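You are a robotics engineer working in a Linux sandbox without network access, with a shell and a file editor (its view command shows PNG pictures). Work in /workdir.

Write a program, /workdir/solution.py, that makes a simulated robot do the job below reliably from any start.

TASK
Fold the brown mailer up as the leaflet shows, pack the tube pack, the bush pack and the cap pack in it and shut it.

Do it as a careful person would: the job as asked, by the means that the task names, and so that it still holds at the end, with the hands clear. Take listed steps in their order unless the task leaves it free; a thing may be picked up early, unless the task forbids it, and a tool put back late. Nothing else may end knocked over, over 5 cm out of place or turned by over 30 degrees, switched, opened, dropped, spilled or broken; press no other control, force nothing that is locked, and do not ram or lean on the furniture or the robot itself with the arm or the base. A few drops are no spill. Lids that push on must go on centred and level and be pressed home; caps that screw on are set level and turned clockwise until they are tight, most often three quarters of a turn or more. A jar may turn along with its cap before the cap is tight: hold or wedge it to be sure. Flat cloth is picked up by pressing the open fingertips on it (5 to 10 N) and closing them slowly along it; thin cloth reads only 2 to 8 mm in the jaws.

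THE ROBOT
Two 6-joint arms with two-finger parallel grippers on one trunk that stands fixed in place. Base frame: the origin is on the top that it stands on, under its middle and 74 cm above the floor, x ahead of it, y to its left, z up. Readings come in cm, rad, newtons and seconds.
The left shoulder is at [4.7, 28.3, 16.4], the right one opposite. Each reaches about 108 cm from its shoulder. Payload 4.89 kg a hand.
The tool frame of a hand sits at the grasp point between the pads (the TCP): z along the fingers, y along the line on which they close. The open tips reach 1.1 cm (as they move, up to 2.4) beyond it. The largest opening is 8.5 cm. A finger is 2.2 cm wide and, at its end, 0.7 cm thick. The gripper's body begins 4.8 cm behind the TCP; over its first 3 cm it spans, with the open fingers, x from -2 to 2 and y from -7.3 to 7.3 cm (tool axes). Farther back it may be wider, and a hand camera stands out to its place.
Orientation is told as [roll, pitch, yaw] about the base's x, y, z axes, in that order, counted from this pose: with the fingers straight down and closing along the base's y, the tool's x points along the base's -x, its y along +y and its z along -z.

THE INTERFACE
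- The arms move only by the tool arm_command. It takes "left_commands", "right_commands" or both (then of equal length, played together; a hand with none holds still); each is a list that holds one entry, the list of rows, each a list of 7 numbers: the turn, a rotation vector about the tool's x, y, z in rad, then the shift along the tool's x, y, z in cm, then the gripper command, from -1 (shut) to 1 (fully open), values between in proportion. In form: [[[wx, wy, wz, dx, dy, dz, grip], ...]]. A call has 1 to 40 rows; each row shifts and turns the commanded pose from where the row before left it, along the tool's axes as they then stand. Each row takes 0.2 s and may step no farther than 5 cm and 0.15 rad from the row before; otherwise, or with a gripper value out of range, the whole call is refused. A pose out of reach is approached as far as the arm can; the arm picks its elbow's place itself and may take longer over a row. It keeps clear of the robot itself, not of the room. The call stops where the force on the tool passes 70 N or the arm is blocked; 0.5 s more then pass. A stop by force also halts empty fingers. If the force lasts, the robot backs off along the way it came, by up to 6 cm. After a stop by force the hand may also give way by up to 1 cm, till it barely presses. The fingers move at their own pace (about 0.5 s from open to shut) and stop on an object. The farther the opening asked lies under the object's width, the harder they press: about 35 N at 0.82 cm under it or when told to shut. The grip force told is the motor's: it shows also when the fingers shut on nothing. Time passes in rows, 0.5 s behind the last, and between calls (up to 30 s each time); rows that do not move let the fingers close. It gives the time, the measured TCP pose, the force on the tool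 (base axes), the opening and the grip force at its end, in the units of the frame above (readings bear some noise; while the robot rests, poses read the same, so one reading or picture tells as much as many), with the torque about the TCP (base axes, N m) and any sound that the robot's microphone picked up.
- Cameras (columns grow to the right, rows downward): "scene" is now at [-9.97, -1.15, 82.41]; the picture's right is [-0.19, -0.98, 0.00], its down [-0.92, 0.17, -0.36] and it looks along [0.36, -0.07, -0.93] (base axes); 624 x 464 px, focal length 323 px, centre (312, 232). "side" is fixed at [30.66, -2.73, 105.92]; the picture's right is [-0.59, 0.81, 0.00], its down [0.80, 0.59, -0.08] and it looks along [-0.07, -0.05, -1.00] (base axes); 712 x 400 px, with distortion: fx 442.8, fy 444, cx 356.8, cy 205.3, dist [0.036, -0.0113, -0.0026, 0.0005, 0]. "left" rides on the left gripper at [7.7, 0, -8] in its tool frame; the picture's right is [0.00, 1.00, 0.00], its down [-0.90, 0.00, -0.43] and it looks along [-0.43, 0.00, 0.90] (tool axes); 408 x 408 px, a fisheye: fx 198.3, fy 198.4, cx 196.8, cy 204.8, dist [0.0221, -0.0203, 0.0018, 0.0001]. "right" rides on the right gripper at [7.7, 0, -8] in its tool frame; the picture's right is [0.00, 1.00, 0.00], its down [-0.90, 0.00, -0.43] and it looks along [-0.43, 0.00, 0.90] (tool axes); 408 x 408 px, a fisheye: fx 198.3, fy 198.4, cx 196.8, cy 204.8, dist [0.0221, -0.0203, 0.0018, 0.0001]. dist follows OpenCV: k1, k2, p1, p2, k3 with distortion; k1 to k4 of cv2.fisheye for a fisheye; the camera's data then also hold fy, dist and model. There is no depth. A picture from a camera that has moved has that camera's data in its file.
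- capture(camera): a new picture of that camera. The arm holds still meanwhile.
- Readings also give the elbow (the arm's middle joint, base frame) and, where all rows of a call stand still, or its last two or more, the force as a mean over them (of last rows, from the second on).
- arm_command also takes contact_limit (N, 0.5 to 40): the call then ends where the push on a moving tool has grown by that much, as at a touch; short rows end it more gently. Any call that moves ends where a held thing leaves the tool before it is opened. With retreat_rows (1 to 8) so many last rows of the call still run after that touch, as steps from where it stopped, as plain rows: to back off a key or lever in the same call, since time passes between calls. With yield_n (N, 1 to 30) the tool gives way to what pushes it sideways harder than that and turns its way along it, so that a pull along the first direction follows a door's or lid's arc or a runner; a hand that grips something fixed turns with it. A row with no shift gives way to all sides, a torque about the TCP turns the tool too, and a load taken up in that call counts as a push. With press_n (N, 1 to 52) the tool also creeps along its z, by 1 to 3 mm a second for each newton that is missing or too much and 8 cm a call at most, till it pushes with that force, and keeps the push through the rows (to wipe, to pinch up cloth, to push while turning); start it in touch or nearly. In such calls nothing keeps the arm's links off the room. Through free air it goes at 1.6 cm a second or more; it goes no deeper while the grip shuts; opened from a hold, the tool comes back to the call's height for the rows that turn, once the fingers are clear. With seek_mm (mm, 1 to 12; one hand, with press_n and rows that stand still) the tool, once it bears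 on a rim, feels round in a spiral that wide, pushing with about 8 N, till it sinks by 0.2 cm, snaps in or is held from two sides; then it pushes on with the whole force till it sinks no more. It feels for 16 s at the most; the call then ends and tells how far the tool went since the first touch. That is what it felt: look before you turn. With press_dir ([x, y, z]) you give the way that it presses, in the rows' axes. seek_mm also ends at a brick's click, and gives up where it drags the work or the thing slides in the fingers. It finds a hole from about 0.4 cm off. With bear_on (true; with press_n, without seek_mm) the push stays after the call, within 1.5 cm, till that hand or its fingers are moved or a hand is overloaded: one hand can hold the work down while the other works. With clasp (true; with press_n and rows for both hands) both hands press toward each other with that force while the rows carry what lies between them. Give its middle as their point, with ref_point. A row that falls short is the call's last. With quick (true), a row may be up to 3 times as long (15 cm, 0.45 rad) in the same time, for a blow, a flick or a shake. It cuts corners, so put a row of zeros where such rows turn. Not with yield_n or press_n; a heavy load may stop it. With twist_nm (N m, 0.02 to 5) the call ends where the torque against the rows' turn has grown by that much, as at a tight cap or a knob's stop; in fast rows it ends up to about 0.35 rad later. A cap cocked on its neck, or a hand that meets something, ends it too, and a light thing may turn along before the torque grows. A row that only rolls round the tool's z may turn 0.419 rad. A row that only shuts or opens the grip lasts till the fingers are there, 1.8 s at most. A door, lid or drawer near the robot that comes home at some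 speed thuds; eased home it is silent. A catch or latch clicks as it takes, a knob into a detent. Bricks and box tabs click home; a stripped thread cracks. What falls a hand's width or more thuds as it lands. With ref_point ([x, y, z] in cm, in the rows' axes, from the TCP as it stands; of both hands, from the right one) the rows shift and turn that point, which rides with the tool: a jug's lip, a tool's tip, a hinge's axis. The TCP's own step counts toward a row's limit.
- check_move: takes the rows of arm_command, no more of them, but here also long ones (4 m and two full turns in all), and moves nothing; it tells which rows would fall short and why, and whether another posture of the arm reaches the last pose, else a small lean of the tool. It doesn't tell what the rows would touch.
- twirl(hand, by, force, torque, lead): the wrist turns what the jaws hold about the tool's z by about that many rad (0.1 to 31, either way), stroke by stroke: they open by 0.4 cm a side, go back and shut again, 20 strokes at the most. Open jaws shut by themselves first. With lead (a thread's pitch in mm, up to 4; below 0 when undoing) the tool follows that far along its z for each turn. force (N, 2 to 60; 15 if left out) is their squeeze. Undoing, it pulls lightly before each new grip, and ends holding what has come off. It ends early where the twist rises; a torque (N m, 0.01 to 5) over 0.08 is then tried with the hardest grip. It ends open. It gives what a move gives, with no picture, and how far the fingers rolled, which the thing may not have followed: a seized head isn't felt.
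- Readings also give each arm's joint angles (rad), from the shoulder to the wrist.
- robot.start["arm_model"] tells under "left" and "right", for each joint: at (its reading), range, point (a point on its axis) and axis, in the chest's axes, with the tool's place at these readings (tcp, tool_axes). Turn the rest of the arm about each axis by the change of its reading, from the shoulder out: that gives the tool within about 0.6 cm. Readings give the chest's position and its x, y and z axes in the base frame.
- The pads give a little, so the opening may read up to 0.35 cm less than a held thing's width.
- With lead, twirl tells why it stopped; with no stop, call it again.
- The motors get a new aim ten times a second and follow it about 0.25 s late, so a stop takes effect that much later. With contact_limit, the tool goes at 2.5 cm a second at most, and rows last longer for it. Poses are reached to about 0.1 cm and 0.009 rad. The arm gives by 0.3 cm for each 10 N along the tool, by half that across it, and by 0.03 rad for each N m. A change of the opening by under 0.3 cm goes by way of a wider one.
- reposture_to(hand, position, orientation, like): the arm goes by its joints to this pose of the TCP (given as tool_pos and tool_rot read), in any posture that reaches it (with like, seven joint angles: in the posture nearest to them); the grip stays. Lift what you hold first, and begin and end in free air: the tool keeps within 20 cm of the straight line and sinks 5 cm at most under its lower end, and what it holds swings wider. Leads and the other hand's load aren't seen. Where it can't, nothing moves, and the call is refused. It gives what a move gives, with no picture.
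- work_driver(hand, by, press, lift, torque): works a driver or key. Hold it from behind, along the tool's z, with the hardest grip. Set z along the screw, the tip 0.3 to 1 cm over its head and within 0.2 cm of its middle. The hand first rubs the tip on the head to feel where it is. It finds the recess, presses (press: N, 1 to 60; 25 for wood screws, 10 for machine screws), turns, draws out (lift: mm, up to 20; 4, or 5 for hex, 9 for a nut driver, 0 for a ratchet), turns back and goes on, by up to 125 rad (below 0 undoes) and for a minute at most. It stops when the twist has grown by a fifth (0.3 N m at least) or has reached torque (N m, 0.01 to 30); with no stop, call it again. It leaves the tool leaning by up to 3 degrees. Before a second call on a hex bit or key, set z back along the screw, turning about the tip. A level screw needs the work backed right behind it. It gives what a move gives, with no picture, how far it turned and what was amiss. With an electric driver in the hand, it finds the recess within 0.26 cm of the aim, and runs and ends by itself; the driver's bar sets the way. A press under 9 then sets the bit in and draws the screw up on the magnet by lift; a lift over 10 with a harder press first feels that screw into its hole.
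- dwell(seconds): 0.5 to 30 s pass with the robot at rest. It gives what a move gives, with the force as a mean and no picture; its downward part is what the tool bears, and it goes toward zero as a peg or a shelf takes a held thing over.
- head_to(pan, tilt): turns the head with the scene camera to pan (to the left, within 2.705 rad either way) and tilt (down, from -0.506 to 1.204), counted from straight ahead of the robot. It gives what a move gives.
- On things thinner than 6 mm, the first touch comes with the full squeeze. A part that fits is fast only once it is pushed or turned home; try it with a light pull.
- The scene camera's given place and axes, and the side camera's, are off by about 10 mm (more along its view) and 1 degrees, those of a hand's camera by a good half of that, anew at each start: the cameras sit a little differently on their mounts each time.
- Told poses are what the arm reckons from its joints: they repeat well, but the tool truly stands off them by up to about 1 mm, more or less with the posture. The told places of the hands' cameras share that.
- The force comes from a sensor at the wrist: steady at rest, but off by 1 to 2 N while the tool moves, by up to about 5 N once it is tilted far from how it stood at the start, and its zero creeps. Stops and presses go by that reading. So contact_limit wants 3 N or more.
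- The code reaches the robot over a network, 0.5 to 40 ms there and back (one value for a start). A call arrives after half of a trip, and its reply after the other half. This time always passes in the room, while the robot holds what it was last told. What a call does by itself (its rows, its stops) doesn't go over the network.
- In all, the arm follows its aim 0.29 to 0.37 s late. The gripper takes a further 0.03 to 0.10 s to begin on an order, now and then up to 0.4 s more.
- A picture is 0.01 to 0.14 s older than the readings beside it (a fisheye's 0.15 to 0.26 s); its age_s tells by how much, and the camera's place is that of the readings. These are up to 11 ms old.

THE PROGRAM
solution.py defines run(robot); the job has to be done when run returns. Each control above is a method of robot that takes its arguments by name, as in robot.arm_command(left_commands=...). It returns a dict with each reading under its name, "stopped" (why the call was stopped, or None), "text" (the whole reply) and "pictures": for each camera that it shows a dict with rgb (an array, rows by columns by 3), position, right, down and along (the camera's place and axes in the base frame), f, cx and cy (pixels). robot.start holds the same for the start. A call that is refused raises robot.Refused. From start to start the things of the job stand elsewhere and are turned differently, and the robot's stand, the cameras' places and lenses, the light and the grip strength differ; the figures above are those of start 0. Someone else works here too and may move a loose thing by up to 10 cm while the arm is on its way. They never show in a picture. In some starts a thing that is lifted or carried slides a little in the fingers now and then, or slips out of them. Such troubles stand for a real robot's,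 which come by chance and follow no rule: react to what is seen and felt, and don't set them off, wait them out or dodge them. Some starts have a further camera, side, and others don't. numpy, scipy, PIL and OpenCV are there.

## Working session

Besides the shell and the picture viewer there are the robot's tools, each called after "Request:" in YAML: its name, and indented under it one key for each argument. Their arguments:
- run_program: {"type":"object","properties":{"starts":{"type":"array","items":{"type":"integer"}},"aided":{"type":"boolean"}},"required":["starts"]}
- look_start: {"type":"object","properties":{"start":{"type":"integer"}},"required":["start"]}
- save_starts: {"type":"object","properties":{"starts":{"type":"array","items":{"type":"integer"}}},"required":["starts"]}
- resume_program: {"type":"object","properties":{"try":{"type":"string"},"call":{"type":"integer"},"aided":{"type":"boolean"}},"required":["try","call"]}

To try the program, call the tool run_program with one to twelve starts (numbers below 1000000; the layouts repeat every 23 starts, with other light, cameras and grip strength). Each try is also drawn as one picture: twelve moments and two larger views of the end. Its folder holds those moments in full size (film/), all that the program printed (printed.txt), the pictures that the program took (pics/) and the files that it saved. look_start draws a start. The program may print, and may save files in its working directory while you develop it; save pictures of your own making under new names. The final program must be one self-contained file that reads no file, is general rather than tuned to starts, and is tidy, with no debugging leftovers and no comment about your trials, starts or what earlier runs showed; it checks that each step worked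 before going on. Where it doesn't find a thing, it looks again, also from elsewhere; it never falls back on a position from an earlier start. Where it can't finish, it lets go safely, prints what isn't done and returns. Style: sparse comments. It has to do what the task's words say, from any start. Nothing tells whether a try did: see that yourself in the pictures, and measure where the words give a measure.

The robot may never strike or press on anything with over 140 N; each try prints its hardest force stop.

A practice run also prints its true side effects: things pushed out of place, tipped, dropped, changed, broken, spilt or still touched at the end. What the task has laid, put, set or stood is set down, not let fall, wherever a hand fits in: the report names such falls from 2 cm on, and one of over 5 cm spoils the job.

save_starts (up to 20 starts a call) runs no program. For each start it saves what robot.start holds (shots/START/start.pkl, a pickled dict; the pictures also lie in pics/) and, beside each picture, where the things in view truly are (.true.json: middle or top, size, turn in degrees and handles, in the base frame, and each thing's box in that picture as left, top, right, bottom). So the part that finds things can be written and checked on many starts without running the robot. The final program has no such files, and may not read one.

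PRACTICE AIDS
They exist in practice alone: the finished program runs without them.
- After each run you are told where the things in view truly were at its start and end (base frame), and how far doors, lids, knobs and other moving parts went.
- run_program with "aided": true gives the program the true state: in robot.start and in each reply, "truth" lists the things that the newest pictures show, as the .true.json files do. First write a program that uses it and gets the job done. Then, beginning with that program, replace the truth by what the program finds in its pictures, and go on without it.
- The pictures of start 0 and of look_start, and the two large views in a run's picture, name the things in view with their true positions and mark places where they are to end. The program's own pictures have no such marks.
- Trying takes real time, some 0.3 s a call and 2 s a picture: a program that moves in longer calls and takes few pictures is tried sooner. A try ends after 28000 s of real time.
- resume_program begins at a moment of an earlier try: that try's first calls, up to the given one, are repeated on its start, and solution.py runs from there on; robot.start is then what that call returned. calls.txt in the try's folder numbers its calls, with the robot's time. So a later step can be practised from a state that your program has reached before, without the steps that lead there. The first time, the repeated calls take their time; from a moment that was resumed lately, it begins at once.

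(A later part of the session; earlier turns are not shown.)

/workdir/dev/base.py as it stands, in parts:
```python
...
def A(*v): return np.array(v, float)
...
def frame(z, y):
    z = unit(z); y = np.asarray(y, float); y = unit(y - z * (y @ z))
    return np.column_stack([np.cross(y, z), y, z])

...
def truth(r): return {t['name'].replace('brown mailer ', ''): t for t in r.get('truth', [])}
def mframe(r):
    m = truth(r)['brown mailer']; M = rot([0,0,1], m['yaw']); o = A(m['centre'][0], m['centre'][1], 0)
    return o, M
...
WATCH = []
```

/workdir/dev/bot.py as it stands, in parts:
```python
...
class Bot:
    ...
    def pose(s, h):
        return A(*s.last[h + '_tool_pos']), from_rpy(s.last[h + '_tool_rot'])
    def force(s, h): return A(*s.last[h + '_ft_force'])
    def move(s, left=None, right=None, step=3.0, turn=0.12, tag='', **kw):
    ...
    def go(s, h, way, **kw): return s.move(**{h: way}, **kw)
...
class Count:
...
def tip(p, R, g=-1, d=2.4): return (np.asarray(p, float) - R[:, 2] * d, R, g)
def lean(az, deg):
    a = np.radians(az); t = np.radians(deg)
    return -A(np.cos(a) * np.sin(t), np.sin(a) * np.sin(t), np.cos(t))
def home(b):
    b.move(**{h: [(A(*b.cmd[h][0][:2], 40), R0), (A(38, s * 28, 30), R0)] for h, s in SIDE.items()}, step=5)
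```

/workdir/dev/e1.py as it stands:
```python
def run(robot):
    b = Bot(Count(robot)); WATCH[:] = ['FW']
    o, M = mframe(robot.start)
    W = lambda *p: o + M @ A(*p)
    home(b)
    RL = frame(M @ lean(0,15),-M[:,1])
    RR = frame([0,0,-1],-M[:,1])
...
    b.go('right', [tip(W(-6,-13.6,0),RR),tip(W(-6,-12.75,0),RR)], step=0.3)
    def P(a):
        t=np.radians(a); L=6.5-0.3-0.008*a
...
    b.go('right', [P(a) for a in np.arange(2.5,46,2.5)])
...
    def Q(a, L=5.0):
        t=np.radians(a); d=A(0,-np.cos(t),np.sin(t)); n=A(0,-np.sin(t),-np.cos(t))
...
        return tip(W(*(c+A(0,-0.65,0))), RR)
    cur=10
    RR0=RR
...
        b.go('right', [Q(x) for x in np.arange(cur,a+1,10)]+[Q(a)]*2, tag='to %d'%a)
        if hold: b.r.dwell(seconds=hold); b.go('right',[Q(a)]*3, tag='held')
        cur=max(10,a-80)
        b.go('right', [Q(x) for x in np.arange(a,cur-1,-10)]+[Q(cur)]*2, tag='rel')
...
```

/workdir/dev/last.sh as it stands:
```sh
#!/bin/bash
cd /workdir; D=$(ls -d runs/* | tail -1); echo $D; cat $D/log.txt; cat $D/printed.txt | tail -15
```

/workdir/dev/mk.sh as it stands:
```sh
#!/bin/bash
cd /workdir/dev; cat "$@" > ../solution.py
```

```bash
/workdir/dev/last.sh
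```

```text
runs/013_start22
#1  l e[-0.03 -0.07  0.02] z30.02 op8.51 r e[-0.05 -0.04 -0.08] z29.92 op8.51 FL -0.1 0.1 0.0 FR -0.1 1.1 0.3  [24.3, 2.3, 0.2] y98.0 t0  ?
#2  l e[ 0.   -0.04  0.01] z3.06 op6.43 r e[-0.02  0.08 -0.09] z2.91 op0.00 FL 0.5 -0.1 0.6 FR -0.2 0.0 -0.1  [24.3, 2.3, 0.2] y98.0 t0  ?
#3  l e[ 0.08 -0.04  0.76] z2.21 op6.66 SHORT r0 FL -0.6 3.3 25.0 FR 0.5 0.7 0.0  [24.3, 2.3, 0.2] y98.0 t0  ?
#4  r e[0.19 0.07 0.03] z2.43 op0.00 FL -0.8 3.1 24.8 FR 4.8 0.5 1.1  [24.3, 2.3, 0.2] y98.0 t0  ?
#5  r e[-0.01 -0.   -0.02] z6.55 op0.00 FL -1.3 2.6 24.9 FR 0.2 0.3 -0.5  [24.2, 2.3, 0.2] y98.0 t0  ?
#6 rel r e[-0.02  0.01 -0.06] z2.84 op0.00 FL -1.4 2.7 24.4 FR -0.1 0.1 0.1  [24.2, 2.2, 0.2] y98.0 t0  ?
#7 to 90 r e[-0.04 -0.01 -0.05] z7.50 op0.00 FL -1.5 2.3 24.4 FR -0.1 -0.1 -0.5  [24.2, 2.2, 0.2] y98.0 t0  ?
#8 rel r e[-0.06  0.04 -0.05] z2.85 op0.00 FL -1.2 2.5 24.1 FR 0.3 0.6 -0.4  [24.2, 2.2, 0.2] y98.0 t0  ?
#9 to 90 r e[ 0.01  0.04 -0.1 ] z7.45 op0.00 FL -1.4 2.8 24.4 FR 0.2 0.7 0.1  [24.2, 2.2, 0.2] y98.0 t0  ?
#10 rel r e[-0.01  0.03 -0.04] z2.86 op0.00 FL -1.3 2.8 24.2 FR -0.1 0.4 -0.3  [24.2, 2.2, 0.2] y98.0 t0  ?
#11 to 90 r e[-0.01  0.02 -0.07] z7.48 op0.00 FL -1.0 2.6 24.2 FR 0.1 0.2 -0.3  [24.2, 2.2, 0.2] y98.0 t0  ?
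#13 held r e[-0.01  0.02 -0.07] z7.48 op0.00 FL -1.3 2.5 24.2 FR -0.3 0.0 -0.4  [24.2, 2.2, 0.2] y98.0 t0  ?
#14 rel r e[-0.06  0.05 -0.09] z2.81 op0.00 FL -1.2 2.4 24.2 FR 0.3 0.4 0.0  [24.2, 2.2, 0.2] y98.0 t0  ?
#15 to 110 r e[-0.04  0.04 -0.09] z7.21 op0.00 FL -1.3 2.5 24.2 FR 0.4 0.0 0.0  [24.2, 2.2, 0.2] y98.0 t0  ?
#16 rel r e[-0.03  0.02 -0.03] z3.62 op0.00 FL -1.2 2.4 24.2 FR -0.1 0.6 0.8  [24.2, 2.2, 0.2] y98.0 t0  ?
#17 to 130 r e[-0.02  0.04 -0.06] z6.42 op0.00 FL -1.5 2.4 24.2 FR 0.6 0.7 -0.2  [24.2, 2.2, 0.2] y98.0 t0  ?
#18 rel r e[-0.   -0.03 -0.05] z5.33 op0.00 FL -1.9 2.1 23.9 FR -0.3 0.0 0.0  [24.2, 2.2, 0.2] y98.0 t0  ?
#19 to 150 r e[ 0.01  0.06 -0.05] z5.13 op0.00 FL -1.3 2.1 24.1 FR 0.0 -0.1 0.2  [24.2, 2.2, 0.2] y98.0 t0  ?
#20 rel r e[-0.03  0.06 -0.04] z6.47 op0.00 FL -1.7 2.1 23.9 FR -0.2 1.1 0.1  [24.2, 2.2, 0.2] y98.0 t0  ?
#21 to 170 r e[-0.04  0.03 -0.08] z3.49 op0.00 FL -1.4 2.2 24.3 FR 0.1 0.5 -0.3  [24.2, 2.2, 0.2] y98.0 t0  ?
#22 rel r e[-0.06 -0.01 -0.07] z7.48 op0.00 FL -1.5 2.4 24.4 FR -0.3 0.3 -0.1  [24.2, 2.2, 0.2] y98.0 t0  ?
#24 later r e[-0.07 -0.01 -0.06] z7.49 op0.00 FL -1.6 2.0 24.2 FR -0.3 0.0 -0.5  [24.2, 2.2, 0.2] y98.0 t0  ?
```

```bash
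cd /workdir/dev && python3 - <<'EOF'
s=open('e1.py').read()
s=s.replace("-12.75","-12.5").replace("6.5-0.3-0.008*a","6.5-0.55-0.006*a")
s=s.replace("    b.go('right', [tip(W(-6,-14,4)","    assert truth(b.last)['front wall']['now']>20\n    b.go('right', [tip(W(-6,-14,4)")
open('e1.py','w').write(s)
EOF
./mk.sh base.py kin.py bot.py e1.py
```

```text
(no output)
```

Request:
run_program:
  starts: [22]
  aided: true

```text
start 22: the program crashed; ended at 14 s after 5 calls; force stops 0; side effects: mailer is still touched; picture: runs/014_start22/film.png
truly, at the start (base frame, cm): brown mailer middle [24.3, 2.3, 0.2], turned 98.0 degrees; tube pack middle [22.5, -30.3, 0.9], turned 122.0 degrees; brown mailer inside top [23.9, 2.2, 0.3], turned 98.0 degrees; bush pack middle [19.7, 36.3, 0.9], turned 66.0 degrees; cap pack middle [32.7, 33.8, 0.9], turned -84.0 degrees; brown mailer left front ear middle [35.0, -8.9, 0.2], turned to -0.0 degrees (shut 90.0, open 0.0); brown mailer front wall middle [33.3, 3.6, 0.2], turned to 0.0 degrees (shut 90.0, open 0.0); brown mailer left outer wall middle [26.2, -11.2, 0.2], turned to -0.0 degrees (shut 90.0, open 0.0)
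truly, at the end (base frame, cm): brown mailer middle [24.1, 2.3, 0.2], turned 97.0 degrees; tube pack middle [22.5, -30.3, 0.9], turned 122.0 degrees; brown mailer inside top [23.7, 2.2, 0.3], turned 97.0 degrees; bush pack middle [19.7, 36.3, 0.9], turned 66.0 degrees; cap pack middle [32.7, 33.8, 0.9], turned -84.0 degrees; brown mailer back wall middle [15.0, 1.1, 0.2], turned to 0.0 degrees (shut 90.0, open 0.0); brown mailer front wall middle [33.2, 3.4, 0.2], turned to 0.0 degrees (shut 90.0, open 0.0); brown mailer left front ear middle [34.7, -9.1, 0.2], turned to 0.0 degrees (shut 90.0, open 0.0); brown mailer right outer wall middle [22.4, 15.7, 0.2], turned to 0.0 degrees (shut 90.0, open 0.0); brown mailer right back ear middle [13.6, 13.6, 0.2], turned to 0.0 degrees (shut 90.0, open 0.0); brown mailer right wall top middle [21.9, 19.3, 0.2], turned to -0.0 degrees (shut 90.0, open 0.0); brown mailer right front ear middle [31.5, 15.9, 0.2], turned to 0.0 degrees (shut 90.0, open 0.0); brown mailer left outer wall middle [25.9, -11.2, 0.2], turned to 0.2 degrees (shut 90.0, open 0.0); brown mailer lid middle [6.1, -0.1, 0.2], turned to -0.0 degrees (shut 90.0, open 0.0); brown mailer left wall top middle [26.3, -14.8, 0.2], turned to -0.0 degrees (shut 90.0, open 0.0); brown mailer left back ear middle [16.8, -11.4, 0.2], turned to 0.0 degrees (shut 90.0, open 0.0)
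truly, parts that move: brown mailer left front ear turns from 90 (shut) to 0 (open) degrees: -0 at the start, -0 to -0 on the way, 0 at the end; brown mailer front wall turns from 90 (shut) to 0 (open) degrees: 0 at the start, 0 to 0 on the way, 0 at the end; brown mailer left outer wall turns from 90 (shut) to 0 (open) degrees: -0 at the start, -0 to 0.2 on the way, 0.2 at the end; brown mailer right front ear turns from 90 (shut) to 0 (open) degrees: -0 at the start, -0 to -0 on the way, 0 at the end; brown mailer left inner wall turns from 90 (shut) to 0 (open) degrees: 0 at the start, 0 to 0 on the way, 0 at the end; brown mailer left wall top turns from 90 (shut) to 0 (open) degrees: 0 at the start, 0 to 0 on the way, -0 at the end; brown mailer right inner wall turns from 90 (shut) to 0 (open) degrees: 0 at the start, 0 to 0 on the way, -0 at the end; brown mailer right wall top turns from 90 (shut) to 0 (open) degrees: 0 at the start, 0 to 0 on the way, -0 at the end
Traceback (most recent call last):
  File "solution.py", line 175, in run
    assert truth(b.last)['front wall']['now']>20
           ^^^^^^^^^^^^^^^^^^^^^^^^^^^^^^^^^^^^^
AssertionError
```

```bash
/workdir/dev/last.sh | cut -c1-150
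```

```text
runs/014_start22
#1  l e[-0.03 -0.07  0.02] z30.02 op8.51 r e[-0.05 -0.04 -0.08] z29.92 op8.51 FL -0.1 0.1 0.0 FR -0.1 1.1 0.3  [24.3, 2.3, 0.2] y98.0 t0  ?
#2  l e[ 0.   -0.07  0.04] z3.09 op6.43 r e[-0.04  0.01 -0.05] z2.95 op0.00 FL 0.4 -0.2 0.7 FR -0.3 -0.1 0.1  [24.3, 2.3, 0.2] y98.0 t0  ?
#3  l e[ 0.07 -0.1   0.77] z2.22 op6.66 SHORT r0 FL -0.4 0.6 25.1 FR 0.2 0.5 0.2  [24.3, 2.3, 0.2] y98.0 t0  ?
#4  r e[ 0.28 -0.02  0.04] z2.44 op0.00 FL -2.0 1.0 24.2 FR 8.4 0.1 0.4  [24.2, 2.3, 0.2] y98.0 t0  ?
#5  r e[-0.01  0.01 -0.07] z6.39 op0.00 FL -2.8 0.8 23.9 FR 0.2 0.3 -0.4  [24.1, 2.3, 0.2] y97.0 t0  ?
Traceback (most recent call last):
  File "solution.py", line 175, in run
    assert truth(b.last)['front wall']['now']>20
           ^^^^^^^^^^^^^^^^^^^^^^^^^^^^^^^^^^^^^
AssertionError
```

```bash
cd /workdir/dev && cat >> bot.py <<'EOF'
QUIET = [False]
_log = log
def log(*a):
    if not QUIET[0]: _log(*a)
EOF
cat > e1.py <<'EOF'
def run(robot):
    b = Bot(Count(robot)); WATCH[:] = ['FW']
    o, M = mframe(robot.start)
    W = lambda *p: o + M @ A(*p)
    home(b)
    RL = frame(M @ lean(0,25),-M[:,1])
    RR = frame([0,0,-1],-M[:,1])
    H = lambda z: tip(W(0,0,z),RL,1,1.1)
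    b.move([H(10),H(1.5)],[tip(W(-4,-13.6,8),RR),tip(W(-4,-13.6,0.6),RR)])
    b.go('left', [H(-0.1)]*2)
    QUIET[0] = True
    for u,itf,seq,RR,half in ((-4,0.45,[1,1,1,1,1],RR,0.65),(-6,0.45,[1,1,1,1,1],RR,0.65),(-4,0.45,[5],RR,0.65),(-6,0.45,[5],RR,0.65),(-4,0.45,[5],frame([0,0,-1],M[:,0]),1.1),(-4,0.45,[5],frame([0,0,-1],M[:,0]-M[:,1]),1.24)):
        o[:] = mframe(b.last)[0]
        def P(a):
            t=np.radians(a); L=6.5-itf-0.008*a
            return tip(W(u,-5.9-half-L*np.cos(t)-0.1*np.sin(t),0.15+L*np.sin(t)-0.15*np.cos(t)), RR)
        b.go('right', [tip(W(u,-13.4-half,1.5),RR),tip(W(u,-13.4-half,0.3),RR)],step=1.5,turn=0.15)
        b.go('right', [tip(W(u,-12.8-half,0),RR),P(0),P(0)], step=0.4)
        def show(a): _log('   ', a, 'FW', truth(b.last)['front wall']['now'], 'F', np.round(b.force('right')@M,1), 'tip', np.round((b.pose('right')[0]-o)@M-A(0,0,2.4),2), truth(b.last)['brown mailer']['centre'])
        _log(u, itf, seq, half); show(0)
        a=0
        for n in seq:
            b.go('right',[P(a+2.5*(i+1)) for i in range(n)]); a+=2.5*n; show(a)
        b.go('right',[P(a)]*3); show(a)
        b.go('right',[P(x) for x in np.arange(a-2.5,-1,-2.5)]); show(0)
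EOF
./mk.sh base.py kin.py bot.py e1.py
```

```text
(no output)
```

Request:
run_program:
  starts: [22]
  aided: true

```text
start 22: the program ran to its end; ended at 61 s after 41 calls; force stops 0; side effects: mailer is still touched; mailer front is still touched; picture: runs/015_start22/film.png
truly, at the start (base frame, cm): brown mailer middle [24.3, 2.3, 0.2], turned 98.0 degrees; tube pack middle [22.5, -30.3, 0.9], turned 122.0 degrees; brown mailer inside top [23.9, 2.2, 0.3], turned 98.0 degrees; bush pack middle [19.7, 36.3, 0.9], turned 66.0 degrees; cap pack middle [32.7, 33.8, 0.9], turned -84.0 degrees; brown mailer left front ear middle [35.0, -8.9, 0.2], turned to -0.0 degrees (shut 90.0, open 0.0); brown mailer front wall middle [33.3, 3.6, 0.2], turned to 0.0 degrees (shut 90.0, open 0.0); brown mailer left outer wall middle [26.2, -11.2, 0.2], turned to -0.0 degrees (shut 90.0, open 0.0)
truly, at the end (base frame, cm): brown mailer middle [24.2, 2.3, 0.2], turned 98.0 degrees; tube pack middle [22.5, -30.3, 0.9], turned 122.0 degrees; brown mailer inside top [23.8, 2.2, 0.3], turned 98.0 degrees; bush pack middle [19.7, 36.3, 0.9], turned 66.0 degrees; cap pack middle [32.7, 33.8, 0.9], turned -84.0 degrees; brown mailer front wall middle [33.2, 3.5, 0.2], turned to 1.2 degrees (shut 90.0, open 0.0); brown mailer back wall middle [15.1, 1.1, 0.2], turned to 0.0 degrees (shut 90.0, open 0.0); brown mailer left front ear middle [34.8, -9.1, 0.2], turned to 0.0 degrees (shut 90.0, open 0.0); brown mailer right outer wall middle [22.4, 15.7, 0.2], turned to 0.0 degrees (shut 90.0, open 0.0); brown mailer left outer wall middle [26.0, -11.2, 0.2], turned to 0.0 degrees (shut 90.0, open 0.0); brown mailer right front ear middle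 [31.4, 16.0, 0.2], turned to 0.0 degrees (shut 90.0, open 0.0); brown mailer right back ear middle [13.6, 13.6, 0.2], turned to 0.0 degrees (shut 90.0, open 0.0); brown mailer left back ear middle [16.9, -11.4, 0.2], turned to 0.0 degrees (shut 90.0, open 0.0); brown mailer right wall top middle [21.9, 19.3, 0.2], turned to -0.0 degrees (shut 90.0, open 0.0); brown mailer left wall top middle [26.4, -14.8, 0.2], turned to -0.0 degrees (shut 90.0, open 0.0); brown mailer lid middle [6.2, -0.1, 0.2], turned to -0.0 degrees (shut 90.0, open 0.0)
truly, parts that move: brown mailer left front ear turns from 90 (shut) to 0 (open) degrees: -0 at the start, -0 to -0 on the way, 0 at the end; brown mailer front wall turns from 90 (shut) to 0 (open) degrees: 0 at the start, 0 to 12.7 on the way, 1.2 at the end; brown mailer left outer wall turns from 90 (shut) to 0 (open) degrees: -0 at the start, -0 to -0 on the way, 0 at the end; brown mailer right front ear turns from 90 (shut) to 0 (open) degrees: -0 at the start, -0 to -0 on the way, 0 at the end; brown mailer left inner wall turns from 90 (shut) to 0 (open) degrees: 0 at the start, 0 to 0 on the way, 0 at the end; brown mailer left wall top turns from 90 (shut) to 0 (open) degrees: 0 at the start, 0 to 0 on the way, -0 at the end; brown mailer right inner wall turns from 90 (shut) to 0 (open) degrees: 0 at the start, 0 to 0 on the way, 0 at the end; brown mailer right wall top turns from 90 (shut) to 0 (open) degrees: 0 at the start, 0 to 0 on the way, -0 at the end
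```

```bash
/workdir/dev/last.sh | cut -c1-150
```

```text
runs/015_start22
#1  l e[-0.04 -0.04 -0.01] z29.99 op8.51 r e[-0.07  0.01 -0.05] z29.95 op8.51 FL 0.2 0.2 -0.1 FR -0.2 0.7 0.2  [24.3, 2.3, 0.2] y98.0 t0  ?
#2  l e[ 0.   -0.04 -0.08] z2.42 op8.51 r e[ 0.05  0.05 -0.06] z2.94 op0.00 FL 0.7 0.2 0.5 FR 0.2 0.2 -0.2  [24.3, 2.3, 0.2] y98.0 t0  ?
#3  l e[ 0.06 -0.02  0.8 ] z1.70 op8.58 SHORT r0 FL -1.8 3.0 27.2 FR 0.5 0.5 0.0  [24.3, 2.3, 0.2] y98.0 t0  ?
-4 0.45 [1, 1, 1, 1, 1] 0.65
    0 FW 0.0 F [-1.1 -8.5  0.3] tip [ -4.01 -12.9    0.03] [24.3, 2.3, 0.2]
    2.5 FW 2.3 F [-0.5 -8.6 -1.3] tip [ -4.01 -12.89   0.28] [24.3, 2.3, 0.2]
    5.0 FW 4.5 F [-1.  -9.1 -1.2] tip [ -4.01 -12.86   0.53] [24.3, 2.3, 0.2]
    7.5 FW 6.5 F [-0.4 -9.4 -1.9] tip [ -4.01 -12.85   0.75] [24.3, 2.3, 0.2]
    10.0 FW 8.6 F [ -0.5 -10.2  -1.7] tip [ -4.01 -12.79   0.99] [24.3, 2.3, 0.2]
    12.5 FW 10.9 F [ -0.5 -10.3  -1.7] tip [ -4.03 -12.73   1.23] [24.3, 2.3, 0.2]
    12.5 FW 10.9 F [ -1.  -10.3  -1.6] tip [ -4.03 -12.73   1.23] [24.3, 2.3, 0.2]
    0 FW 0.1 F [-1.1 -8.3  1. ] tip [ -4.03 -12.87   0.06] [24.3, 2.3, 0.2]
-6 0.45 [1, 1, 1, 1, 1] 0.65
    0 FW 1.3 F [ 0.5 -9.2  0.6] tip [ -6.02 -12.89   0.03] [24.3, 2.3, 0.2]
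    2.5 FW 3.7 F [-1.  -9.1 -1.2] tip [ -6.03 -12.88   0.29] [24.3, 2.3, 0.2]
    5.0 FW 5.9 F [-1.  -8.7 -1.6] tip [ -6.03 -12.87   0.52] [24.3, 2.3, 0.2]
    7.5 FW 8.0 F [-0.5 -9.4 -1.5] tip [ -6.01 -12.81   0.78] [24.3, 2.3, 0.2]
    10.0 FW 10.1 F [ -0.3 -10.6  -2.1] tip [ -6.03 -12.75   1.02] [24.2, 2.3, 0.2]
    12.5 FW 12.1 F [ -0.7 -11.   -1.5] tip [ -6.07 -12.71   1.24] [24.2, 2.3, 0.2]
    12.5 FW 12.2 F [ -0.9 -10.1  -2.2] tip [ -6.08 -12.7    1.24] [24.2, 2.3, 0.2]
    0 FW 2.1 F [-0.8 -7.8  0.2] tip [ -6.06 -12.85   0.1 ] [24.2, 2.3, 0.2]
-4 0.45 [5] 0.65
    0 FW 1.3 F [ -1.3 -10.2   0.1] tip [-4.010e+00 -1.295e+01  1.000e-02] [24.2, 2.3, 0.2]
    12.5 FW 12.2 F [ -0.6 -10.8  -1.6] tip [ -4.   -12.78   1.24] [24.2, 2.3, 0.2]
    12.5 FW 12.4 F [ -1.  -10.9  -1.5] tip [ -3.99 -12.76   1.25] [24.2, 2.3, 0.2]
    0 FW 1.9 F [-0.2 -9.1  0.4] tip [ -4.03 -12.94   0.07] [24.2, 2.3, 0.2]
-6 0.45 [5] 0.65
    0 FW 1.2 F [-1.1 -8.9  0.8] tip [ -6.02 -12.93   0.  ] [24.2, 2.3, 0.2]
    12.5 FW 11.9 F [ -0.7 -10.8  -2.3] tip [ -6.05 -12.76   1.22] [24.2, 2.3, 0.2]
    12.5 FW 11.9 F [ -0.8 -11.1  -2.2] tip [ -6.04 -12.75   1.23] [24.2, 2.3, 0.2]
    0 FW 1.6 F [-0.9 -9.7  0.3] tip [ -6.03 -12.91   0.06] [24.2, 2.3, 0.2]
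-4 0.45 [5] 1.1
    0 FW 1.3 F [  1.1 -11.6  -0.2] tip [ -3.98 -13.46   0.1 ] [24.2, 2.3, 0.2]
    12.5 FW 12.7 F [  1.3 -12.   -1.6] tip [ -4.   -13.27   1.39] [24.2, 2.3, 0.2]
    12.5 FW 12.7 F [  1.  -12.1  -1.5] tip [ -4.   -13.26   1.39] [24.2, 2.3, 0.2]
    0 FW 1.7 F [-1.2 -8.9  0.1] tip [ -3.99 -13.43   0.15] [24.2, 2.3, 0.2]
-4 0.45 [5] 1.24
    0 FW 1.3 F [-0.9 -5.3 -0.2] tip [ -4.   -13.45   0.07] [24.2, 2.3, 0.2]
    12.5 FW 12.0 F [ 1.4 -7.5 -2.8] tip [ -4.01 -13.26   1.31] [24.2, 2.3, 0.2]
    12.5 FW 12.0 F [ 1.2 -6.9 -2.6] tip [ -4.02 -13.26   1.31] [24.2, 2.3, 0.2]
    0 FW 1.2 F [-1.2 -5.5  0.4] tip [ -4.02 -13.41   0.12] [24.2, 2.3, 0.2]
```

```bash
cd /workdir/dev && cat ../runs/014_start22/calls.txt; ls ../runs/014_start22/film; cat > e1.py <<'EOF'
def run(robot):
    b = Bot(Count(robot)); WATCH[:] = ['FW']
    o, M = mframe(robot.start)
    W = lambda *p: o + M @ A(*p)
    home(b)
    RL = frame(M @ lean(0,15),-M[:,1])
    RR = frame([0,0,-1],-M[:,1])
    H = lambda z: tip(W(3,2.2,z),RL,0.5,1.6)
    b.move([H(10),H(1.5)],[tip(W(-6,-13.6,8),RR),tip(W(-6,-13.6,0.6),RR)])
    b.go('left', [H(-0.1)]*2)
    b.go('right', [tip(W(-6,-13.6,0),RR),tip(W(-6,-12.5,0),RR)], step=0.3)
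    def P(a):
        t=np.radians(a); L=6.5-0.55-0.006*a
        return tip(W(-6,-5.9-0.65-L*np.cos(t)-0.1*np.sin(t),0.15+L*np.sin(t)-0.15*np.cos(t)), RR)
    for k in range(0,45,15):
        b.go('right', [P(a) for a in np.arange(k+2.5,k+16,2.5)])
        assert truth(b.last)['front wall']['now']>5
    b.go('right', [tip(W(-6,-14,4), RR),tip(W(-6,-14,0.5), RR)], step=1, tag='rel')
    def Q(a, L=5.0):
        t=np.radians(a); d=A(0,-np.cos(t),np.sin(t)); n=A(0,-np.sin(t),-np.cos(t))
        c=A(-6,-5.9,0.15)+d*L+n*0.15
        if a<90: return tip(W(-6,-5.9-0.65-6.5*np.cos(t)-0.15*np.sin(t),max(0.5,6.5*np.sin(t)-2)), RR)
        return tip(W(*(c+A(0,-0.65,0))), RR)
    cur=10
    for a,hold in ((90,0),(90,0),(90,8),(110,0),(130,0),(150,0),(170,0)):
        b.go('right', [Q(x) for x in np.arange(cur,a+1,10)]+[Q(a)]*2, tag='to %d'%a)
        if hold: b.r.dwell(seconds=hold); b.go('right',[Q(a)]*3, tag='held')
        cur=max(10,a-80)
        b.go('right', [Q(x) for x in np.arange(a,cur-1,-10)]+[Q(cur)]*2, tag='rel')
    b.r.dwell(seconds=10); b.go('right',[Q(cur)]*3, tag='later')
EOF
./mk.sh base.py kin.py bot.py e1.py
```

```text
1 2.9 s arm_command
2 6.7 s arm_command
3 8.4 s arm_command
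4 10.2 s arm_command
5 14.5 s arm_command
00_0s.png
01_0s.png
02_7s.png
03_7s.png
04_7s.png
05_7s.png
06_14s.png
07_14s.png
08_14s.png
09_14s.png
10_14s.png
11_14s.png
```

Request:
run_program:
  starts: [22]
  aided: true

```text
start 22: the program crashed; ended at 14 s after 6 calls; force stops 0; side effects: mailer is still touched; mailer back is still touched; picture: runs/016_start22/film.png
truly, at the start (base frame, cm): brown mailer middle [24.3, 2.3, 0.2], turned 98.0 degrees; tube pack middle [22.5, -30.3, 0.9], turned 122.0 degrees; brown mailer inside top [23.9, 2.2, 0.3], turned 98.0 degrees; bush pack middle [19.7, 36.3, 0.9], turned 66.0 degrees; cap pack middle [32.7, 33.8, 0.9], turned -84.0 degrees; brown mailer left front ear middle [35.0, -8.9, 0.2], turned to -0.0 degrees (shut 90.0, open 0.0); brown mailer front wall middle [33.3, 3.6, 0.2], turned to 0.0 degrees (shut 90.0, open 0.0); brown mailer left outer wall middle [26.2, -11.2, 0.2], turned to -0.0 degrees (shut 90.0, open 0.0)
truly, at the end (base frame, cm): brown mailer middle [24.1, 2.2, 0.2], turned 97.0 degrees; tube pack middle [22.5, -30.3, 0.9], turned 122.0 degrees; brown mailer inside top [23.7, 2.2, 0.3], turned 97.0 degrees; bush pack middle [19.7, 36.3, 0.9], turned 66.0 degrees; cap pack middle [32.7, 33.8, 0.9], turned -84.0 degrees; brown mailer front wall middle [33.2, 3.4, 0.4], turned to 4.9 degrees (shut 90.0, open 0.0); brown mailer back wall middle [15.0, 1.1, 0.2], turned to 0.0 degrees (shut 90.0, open 0.0); brown mailer left front ear middle [34.7, -9.2, 0.4], turned to 0.0 degrees (shut 90.0, open 0.0); brown mailer right outer wall middle [22.4, 15.7, 0.2], turned to 0.0 degrees (shut 90.0, open 0.0); brown mailer right back ear middle [13.6, 13.6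, 0.2], turned to 0.0 degrees (shut 90.0, open 0.0); brown mailer right wall top middle [22.0, 19.3, 0.2], turned to -0.0 degrees (shut 90.0, open 0.0); brown mailer right front ear middle [31.5, 15.9, 0.4], turned to 0.0 degrees (shut 90.0, open 0.0); brown mailer left outer wall middle [25.9, -11.3, 0.2], turned to 0.1 degrees (shut 90.0, open 0.0); brown mailer lid middle [6.1, -0.1, 0.2], turned to -0.0 degrees (shut 90.0, open 0.0); brown mailer left wall top middle [26.3, -14.8, 0.2], turned to -0.0 degrees (shut 90.0, open 0.0); brown mailer left back ear middle [16.8, -11.4, 0.2], turned to 0.0 degrees (shut 90.0, open 0.0)
truly, parts that move: brown mailer left front ear turns from 90 (shut) to 0 (open) degrees: -0 at the start, -0 to -0 on the way, 0 at the end; brown mailer front wall turns from 90 (shut) to 0 (open) degrees: 0 at the start, 0 to 12.9 on the way, 4.9 at the end; brown mailer left outer wall turns from 90 (shut) to 0 (open) degrees: -0 at the start, -0 to 0.1 on the way, 0.1 at the end; brown mailer right front ear turns from 90 (shut) to 0 (open) degrees: -0 at the start, -0 to -0 on the way, 0 at the end; brown mailer left inner wall turns from 90 (shut) to 0 (open) degrees: 0 at the start, 0 to 0 on the way, 0 at the end; brown mailer left wall top turns from 90 (shut) to 0 (open) degrees: 0 at the start, 0 to 0 on the way, -0 at the end; brown mailer right inner wall turns from 90 (shut) to 0 (open) degrees: 0 at the start, 0 to 0 on the way, -0 at the end; brown mailer right wall top turns from 90 (shut) to 0 (open) degrees: 0 at the start, 0 to 0 on the way, -0 at the end
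Traceback (most recent call last):
  File "solution.py", line 180, in run
    assert truth(b.last)['front wall']['now']>5
           ^^^^^^^^^^^^^^^^^^^^^^^^^^^^^^^^^^^^
AssertionError
```

```bash
/workdir/dev/last.sh | cut -c1-150
```

```text
runs/016_start22
#1  l e[-0.04 -0.04 -0.01] z29.99 op8.51 r e[-0.07  0.01 -0.05] z29.95 op8.51 FL 0.2 0.2 -0.1 FR -0.2 0.7 0.2  [24.3, 2.3, 0.2] y98.0 t0  ?
#2  l e[ 0.03 -0.07  0.02] z3.07 op6.43 r e[-0.03  0.05 -0.09] z2.91 op0.00 FL 0.5 -0.2 1.0 FR -0.2 0.3 -0.5  [24.3, 2.3, 0.2] y98.0 t0  ?
#3  l e[ 0.1  -0.09  0.75] z2.20 op6.69 SHORT r0 FL -1.9 2.9 24.1 FR 0.5 0.7 0.4  [24.3, 2.3, 0.2] y98.0 t0  ?
#4  r e[ 0.29 -0.03  0.02] z2.42 op0.00 FL -1.7 3.1 24.2 FR 9.2 0.4 0.6  [24.2, 2.3, 0.2] y98.0 t0  ?
#5  r e[ 0.33 -0.05 -0.07] z3.85 op0.00 FL -2.2 3.1 23.8 FR 10.2 -2.7 -2.0  [24.2, 2.2, 0.2] y97.0 t0 FW=13 ?
#6  r e[-0.01 -0.   -0.08] z5.23 op0.00 FL -1.7 0.8 24.4 FR 0.4 0.4 -0.6  [24.1, 2.2, 0.2] y97.0 t0 FW=5 ?
Traceback (most recent call last):
  File "solution.py", line 180, in run
    assert truth(b.last)['front wall']['now']>5
           ^^^^^^^^^^^^^^^^^^^^^^^^^^^^^^^^^^^^
AssertionError
```

```bash
cd /workdir/dev && python3 - <<'EOF'
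s=open('e1.py').read()
i=s.index("    for k in range(0,45,15)"); j=s.index("    def Q(")
s=s[:i]+"""    b.go('right', [P(a) for a in np.arange(2.5,16,2.5)])
    b.go('right', [P(a) for a in np.arange(12.5,3,-2.5)]+[tip(W(-6,-13.5,0.5), RR),tip(W(-6,-13.5,0), RR)])
    b.go('right', [P(a) for a in np.arange(0,31,2.5)])
    assert truth(b.last)['front wall']['now']>15
    b.go('right', [tip(W(-6,-14,3), RR),tip(W(-6,-14,0.3), RR)], step=1, tag='rel')
    R2 = frame(M@lean(-90,30),-M[:,1])
    b.go('right', [tip(W(-6,-14,0.4), R2),tip(W(-6,-12,0.4), R2),tip(W(-6,-10,1), R2),tip(W(-6,-9,3), R2)], step=1, tag='wedge')
    b.go('right', [tip(W(-6,-14,3), R2),tip(W(-6,-14,0.5), RR)], step=1, tag='rel')
"""+s[j:]
s=s.replace("cur=10\n","cur=20\n").replace("cur=max(10,a-80)","cur=max(30,a-70)")
open('e1.py','w').write(s)
EOF
./mk.sh base.py kin.py bot.py e1.py
```

```text
(no output)
```

Request:
run_program:
  starts: [22]
  aided: true

```text
start 22: the program ran to its end; ended at 86 s after 28 calls; force stops 0; side effects: mailer is still touched; picture: runs/017_start22/film.png
truly, at the start (base frame, cm): brown mailer middle [24.3, 2.3, 0.2], turned 98.0 degrees; tube pack middle [22.5, -30.3, 0.9], turned 122.0 degrees; brown mailer inside top [23.9, 2.2, 0.3], turned 98.0 degrees; bush pack middle [19.7, 36.3, 0.9], turned 66.0 degrees; cap pack middle [32.7, 33.8, 0.9], turned -84.0 degrees; brown mailer left front ear middle [35.0, -8.9, 0.2], turned to -0.0 degrees (shut 90.0, open 0.0); brown mailer front wall middle [33.3, 3.6, 0.2], turned to 0.0 degrees (shut 90.0, open 0.0); brown mailer left outer wall middle [26.2, -11.2, 0.2], turned to -0.0 degrees (shut 90.0, open 0.0)
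truly, at the end (base frame, cm): brown mailer middle [22.8, 2.0, 0.2], turned 93.0 degrees; tube pack middle [22.5, -30.3, 0.9], turned 122.0 degrees; brown mailer inside top [22.4, 2.0, 0.3], turned 93.0 degrees; bush pack middle [19.7, 36.3, 0.9], turned 66.0 degrees; cap pack middle [32.7, 33.8, 0.9], turned -84.0 degrees; brown mailer front wall middle [31.9, 2.5, 0.6], turned to 7.1 degrees (shut 90.0, open 0.0); brown mailer back wall middle [13.7, 1.5, 0.2], turned to 0.1 degrees (shut 90.0, open 0.0); brown mailer left front ear middle [32.5, -10.1, 0.5], turned to -0.0 degrees (shut 90.0, open 0.0); brown mailer right outer wall middle [22.1, 15.6, 0.2], turned to 0.3 degrees (shut 90.0, open 0.0); brown mailer right back ear middle [13.2, 14.1, 0.2], turned to 0.4 degrees (shut 90.0, open 0.0); brown mailer left outer wall middle [23.5, -11.6, 0.2], turned to 0.3 degrees (shut 90.0, open 0.0); brown mailer right front ear middle [31.2, 15.1, 0.5], turned to -0.0 degrees (shut 90.0, open 0.0); brown mailer right wall top middle [21.9, 19.2, 0.2], turned to -0.1 degrees (shut 90.0, open 0.0); brown mailer left wall top middle [23.7, -15.2, 0.2], turned to -0.2 degrees (shut 90.0, open 0.0); brown mailer lid middle [4.7, 1.0, 0.2], turned to -0.1 degrees (shut 90.0, open 0.0); brown mailer right inner wall middle [21.8, 22.7, 0.2], turned to -0.1 degrees (shut 90.0, open 0.0)
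truly, parts that move: brown mailer left front ear turns from 90 (shut) to 0 (open) degrees: -0 at the start, -0 to -0 on the way, -0 at the end; brown mailer front wall turns from 90 (shut) to 0 (open) degrees: 0 at the start, 0 to 25.7 on the way, 7.1 at the end; brown mailer left outer wall turns from 90 (shut) to 0 (open) degrees: -0 at the start, -0 to 0.4 on the way, 0.3 at the end; brown mailer right front ear turns from 90 (shut) to 0 (open) degrees: -0 at the start, -0 to -0 on the way, -0 at the end; brown mailer left inner wall turns from 90 (shut) to 0 (open) degrees: 0 at the start, -0.1 to 0 on the way, -0.1 at the end; brown mailer right inner wall turns from 90 (shut) to 0 (open) degrees: 0 at the start, -0.1 to 0 on the way, -0.1 at the end; brown mailer left wall top turns from 90 (shut) to 0 (open) degrees: 0 at the start, -0.2 to 0 on the way, -0.2 at the end; brown mailer right wall top turns from 90 (shut) to 0 (open) degrees: 0 at the start, -0.1 to 0 on the way, -0.1 at the end
```

```bash
/workdir/dev/last.sh | cut -c1-150
```

```text
runs/017_start22
#1  l e[-0.02 -0.06 -0.02] z29.98 op8.51 r e[ 0.02  0.06 -0.01] z29.99 op8.51 FL 0.5 0.2 0.2 FR 0.8 0.7 -0.3  [24.3, 2.3, 0.2] y98.0 t0  ?
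#2  l e[ 0.01 -0.05 -0.01] z3.04 op6.43 r e[ 0.01  0.03 -0.09] z2.91 op0.00 FL 0.7 -0.1 0.8 FR 0.1 0.3 -0.3  [24.3, 2.3, 0.2] y98.0 t0  ?
#3  l e[ 0.09 -0.07  0.75] z2.20 op6.66 SHORT r0 FL -1.6 4.2 22.8 FR 0.2 1.0 -0.3  [24.3, 2.3, 0.2] y98.0 t0  ?
#4  r e[0.36 0.02 0.08] z2.48 op0.00 FL -0.8 3.5 24.1 FR 9.3 -0.7 -0.1  [24.3, 2.3, 0.2] y98.0 t0  ?
#5  r e[ 0.37 -0.01 -0.01] z3.91 op0.00 FL -1.2 3.2 23.9 FR 9.9 -2.1 -1.7  [24.2, 2.3, 0.2] y98.0 t0 FW=13 ?
#6  r e[0.02 0.03 0.02] z2.42 op0.00 FL -1.0 3.0 24.0 FR -0.7 -0.3 2.8  [24.2, 2.3, 0.2] y98.0 t0 FW=1 ?
#7  r e[ 0.3  -0.01 -0.03] z5.28 op0.00 FL -2.0 2.0 23.7 FR 9.7 0.4 -0.6  [24.1, 2.2, 0.2] y97.0 t0 FW=26 ?
#8 rel r e[ 0.03  0.04 -0.06] z2.64 op0.00 FL -1.9 2.1 23.6 FR 0.0 0.6 0.5  [24.1, 2.2, 0.2] y97.0 t0 FW=6 ?
#9 wedge r e[-0.05  0.05 -0.06] z5.02 op0.00 FL -6.0 3.8 23.1 FR 0.1 0.6 -0.9  [22.7, 2.0, 0.2] y93.0 t0 FW=7 ?
#10 rel r e[ 0.    0.08 -0.09] z2.81 op0.00 FL -5.5 4.2 23.2 FR 0.7 0.8 -0.2  [22.7, 2.0, 0.2] y93.0 t0 FW=7 ?
#11 to 90 r e[-0.02  0.01 -0.14] z7.41 op0.00 FL -5.5 3.6 22.8 FR 0.4 0.3 -0.5  [22.7, 2.0, 0.2] y93.0 t0 FW=7 ?
#12 rel r e[ 0.02  0.04 -0.08] z3.57 op0.00 FL -5.7 3.9 22.9 FR -0.2 0.5 -0.3  [22.7, 2.0, 0.2] y93.0 t0 FW=7 ?
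#13 to 90 r e[-0.02  0.06 -0.1 ] z7.45 op0.00 FL -5.4 3.3 22.6 FR 0.4 0.1 -0.3  [22.7, 2.0, 0.2] y93.0 t0 FW=7 ?
#14 rel r e[ 0.01  0.02 -0.08] z3.57 op0.00 FL -5.2 3.2 22.6 FR 0.5 -0.5 -0.2  [22.7, 2.0, 0.2] y93.0 t0 FW=7 ?
#15 to 90 r e[-0.05 -0.   -0.05] z7.50 op0.00 FL -5.2 3.0 22.8 FR 0.1 0.3 -0.4  [22.7, 2.0, 0.2] y93.0 t0 FW=7 ?
#17 held r e[-0.04 -0.   -0.05] z7.50 op0.00 FL -5.0 2.8 22.4 FR -0.4 0.9 0.2  [22.8, 2.0, 0.2] y93.0 t0 FW=7 ?
#18 rel r e[ 0.01 -0.   -0.12] z3.53 op0.00 FL -5.1 2.6 22.6 FR -0.5 0.1 0.3  [22.8, 2.0, 0.2] y93.0 t0 FW=7 ?
#19 to 110 r e[-0.05  0.07 -0.09] z7.21 op0.00 FL -4.8 2.7 22.4 FR 0.1 0.2 0.2  [22.8, 2.0, 0.2] y93.0 t0 FW=7 ?
#20 rel r e[-0.05  0.02 -0.09] z4.49 op0.00 FL -5.2 2.3 22.5 FR -0.5 -0.1 0.1  [22.8, 2.0, 0.2] y93.0 t0 FW=7 ?
#21 to 130 r e[-0.03  0.02 -0.11] z6.37 op0.00 FL -4.6 2.4 22.4 FR -0.1 0.1 -0.2  [22.8, 2.0, 0.2] y93.0 t0 FW=7 ?
#22 rel r e[ 0.02 -0.   -0.1 ] z5.93 op0.00 FL -4.4 2.4 22.4 FR 0.1 0.2 -0.3  [22.8, 2.0, 0.2] y93.0 t0 FW=7 ?
#23 to 150 r e[-0.03  0.01 -0.12] z5.06 op0.00 FL -4.3 2.0 22.2 FR -0.1 0.5 -0.6  [22.8, 2.0, 0.2] y93.0 t0 FW=7 ?
#24 rel r e[ 0.03 -0.01 -0.08] z6.72 op0.00 FL -4.6 2.0 22.1 FR 0.0 0.6 0.0  [22.8, 2.0, 0.2] y93.0 t0 FW=7 ?
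#25 to 170 r e[ 0.01  0.06 -0.05] z3.52 op0.00 FL -4.4 1.9 22.2 FR 0.3 -0.3 0.2  [22.8, 2.0, 0.2] y93.0 t0 FW=7 ?
#26 rel r e[-0.06  0.06 -0.13] z7.37 op0.00 FL -4.5 1.9 22.4 FR 0.0 0.4 -0.4  [22.8, 2.0, 0.2] y93.0 t0 FW=7 ?
#28 later r e[-0.06  0.06 -0.13] z7.37 op0.00 FL -4.0 1.4 22.1 FR -0.2 0.1 -0.1  [22.8, 2.0, 0.2] y93.0 t0 FW=7 ?
```

```bash
cd /workdir/dev && cat > e1.py <<'EOF'
def run(robot):
    b = Bot(Count(robot)); WATCH[:] = ['FW']
    o, M = mframe(robot.start)
    W = lambda *p: o + M @ A(*p)
    home(b)
    RL = frame(M @ lean(0,15),-M[:,1])
    RR = frame([0,0,-1],-M[:,1])
    H = lambda z: tip(W(2,2.2,z),RL,0.5,1.6)
    b.move([H(10),H(1.5)],[tip(W(-6,-13.6,8),RR),tip(W(-6,-13.6,0.6),RR)])
    b.go('left', [H(-0.3)]*2)
    b.go('right', [tip(W(-6,-13.6,0),RR),tip(W(-6,-12.5,0),RR)], step=0.3)
    def P(a):
        t=np.radians(a); L=6.5-0.55-0.006*a
        return tip(W(-6,-5.9-0.65-L*np.cos(t)-0.1*np.sin(t),0.15+L*np.sin(t)-0.15*np.cos(t)), RR)
    b.go('right', [P(a) for a in np.arange(2.5,16,2.5)]+[P(a) for a in np.arange(12.5,3,-2.5)]+[tip(W(-6,-13.5,0.5), RR),tip(W(-6,-13.5,0), RR)])
    b.go('right', [P(a) for a in np.arange(0,56,2.5)])
    assert truth(b.last)['front wall']['now']>15
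    b.go('right', [tip(W(-6,-14,5), RR),tip(W(-6,-14,0.3), RR)], step=1.5, tag='rel')
    def Q(a, L=5.0):
        t=np.radians(a); d=A(0,-np.cos(t),np.sin(t)); n=A(0,-np.sin(t),-np.cos(t))
        c=A(-6,-5.9,0.15)+d*L+n*0.15
        if a<90: return tip(W(-6,-5.9-0.65-6.3*np.cos(t)-0.15*np.sin(t),max(0.3,6.5*np.sin(t)-2)), RR)
        return tip(W(*(c+A(0,-0.65,0))), RR)
    cur=20
    for a,hold in ((90,0),(90,0),(90,8),(110,0),(130,0),(150,0),(170,0)):
        b.go('right', [Q(x) for x in np.arange(cur,a+1,10)]+[Q(a)]*2, tag='to %d'%a)
        assert truth(b.last)['front wall']['now']>45
        if hold: b.r.dwell(seconds=hold); b.go('right',[Q(a)]*3, tag='held')
        cur=max(30,a-70)
        b.go('right', [Q(x) for x in np.arange(a,cur-1,-10)]+[Q(cur)]*2, tag='rel')
    b.r.dwell(seconds=10); b.go('right',[Q(cur)]*3, tag='later')
EOF
./mk.sh base.py kin.py bot.py e1.py
```

```text
(no output)
```

Request:
run_program:
  starts: [22]
  aided: true

```text
start 22: the program crashed; ended at 59 s after 20 calls; force stops 0; side effects: mailer is still touched; mailer front is still touched; picture: runs/018_start22/film.png
truly, at the start (base frame, cm): brown mailer middle [24.3, 2.3, 0.2], turned 98.0 degrees; tube pack middle [22.5, -30.3, 0.9], turned 122.0 degrees; brown mailer inside top [23.9, 2.2, 0.3], turned 98.0 degrees; bush pack middle [19.7, 36.3, 0.9], turned 66.0 degrees; cap pack middle [32.7, 33.8, 0.9], turned -84.0 degrees; brown mailer left front ear middle [35.0, -8.9, 0.2], turned to -0.0 degrees (shut 90.0, open 0.0); brown mailer front wall middle [33.3, 3.6, 0.2], turned to 0.0 degrees (shut 90.0, open 0.0); brown mailer left outer wall middle [26.2, -11.2, 0.2], turned to -0.0 degrees (shut 90.0, open 0.0)
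truly, at the end (base frame, cm): brown mailer middle [23.4, 2.0, 0.2], turned 93.0 degrees; tube pack middle [22.5, -30.3, 0.9], turned 122.0 degrees; brown mailer inside top [23.0, 2.0, 0.3], turned 93.0 degrees; bush pack middle [19.7, 36.3, 0.9], turned 66.0 degrees; cap pack middle [32.7, 33.8, 0.9], turned -84.0 degrees; brown mailer front wall middle [28.3, 2.3, 3.2], turned to 107.0 degrees (shut 90.0, open 0.0); brown mailer back wall middle [14.2, 1.6, 0.2], turned to 0.0 degrees (shut 90.0, open 0.0); brown mailer left front ear middle [29.0, -10.3, 3.1], turned to -0.0 degrees (shut 90.0, open 0.0); brown mailer right outer wall middle [22.7, 15.6, 0.2], turned to 0.4 degrees (shut 90.0, open 0.0); brown mailer left outer wall middle [24.0, -11.5, 0.2], turned to 0.0 degrees (shut 90.0, open 0.0); brown mailer right back ear middle [13.8, 14.2, 0.2], turned to 0.0 degrees (shut 90.0, open 0.0); brown mailer right front ear middle [27.8, 14.9, 3.1], turned to 0.0 degrees (shut 90.0, open 0.0); brown mailer left wall top middle [24.2, -15.1, 0.2], turned to -0.0 degrees (shut 90.0, open 0.0); brown mailer right wall top middle [22.6, 19.2, 0.2], turned to -0.0 degrees (shut 90.0, open 0.0); brown mailer lid middle [5.3, 1.2, 0.2], turned to -0.0 degrees (shut 90.0, open 0.0); brown mailer left back ear middle [15.0, -11.0, 0.2], turned to 0.0 degrees (shut 90.0, open 0.0)
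truly, parts that move: brown mailer left front ear turns from 90 (shut) to 0 (open) degrees: -0 at the start, -0 to -0 on the way, -0 at the end; brown mailer front wall turns from 90 (shut) to 0 (open) degrees: 0 at the start, 0 to 107 on the way, 107 at the end; brown mailer left outer wall turns from 90 (shut) to 0 (open) degrees: -0 at the start, -0 to 0.1 on the way, 0 at the end; brown mailer right front ear turns from 90 (shut) to 0 (open) degrees: -0 at the start, -0 to -0 on the way, 0 at the end; brown mailer left inner wall turns from 90 (shut) to 0 (open) degrees: 0 at the start, 0 to 0 on the way, 0 at the end; brown mailer left wall top turns from 90 (shut) to 0 (open) degrees: 0 at the start, 0 to 0 on the way, -0 at the end; brown mailer right inner wall turns from 90 (shut) to 0 (open) degrees: 0 at the start, 0 to 0 on the way, 0 at the end; brown mailer right wall top turns from 90 (shut) to 0 (open) degrees: 0 at the start, 0 to 0 on the way, -0 at the end
Traceback (most recent call last):
  File "solution.py", line 189, in run
    b.go('right', [Q(x) for x in np.arange(cur,a+1,10)]+[Q(a)]*2, tag='to %d'%a)
    ~~~~^^^^^^^^^^^^^^^^^^^^^^^^^^^^^^^^^^^^^^^^^^^^^^^^^^^^^^^^^^^^^^^^^^^^^^^^
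  File "solution.py", line 146, in go
    def go(s, h, way, **kw): return s.move(**{h: way}, **kw)
                                    ~~~~~~^^^^^^^^^^^^^^^^^^
  File "solution.py", line 143, in move
    if any(np.linalg.norm(s.pose(h)[0] - s.cmd[h][0]) > 1.5 for h in ways) and not kw.get('press_n'): raise RuntimeError('short')
                                                                                                      ^^^^^^^^^^^^^^^^^^^^^^^^^^^
RuntimeError: short
```

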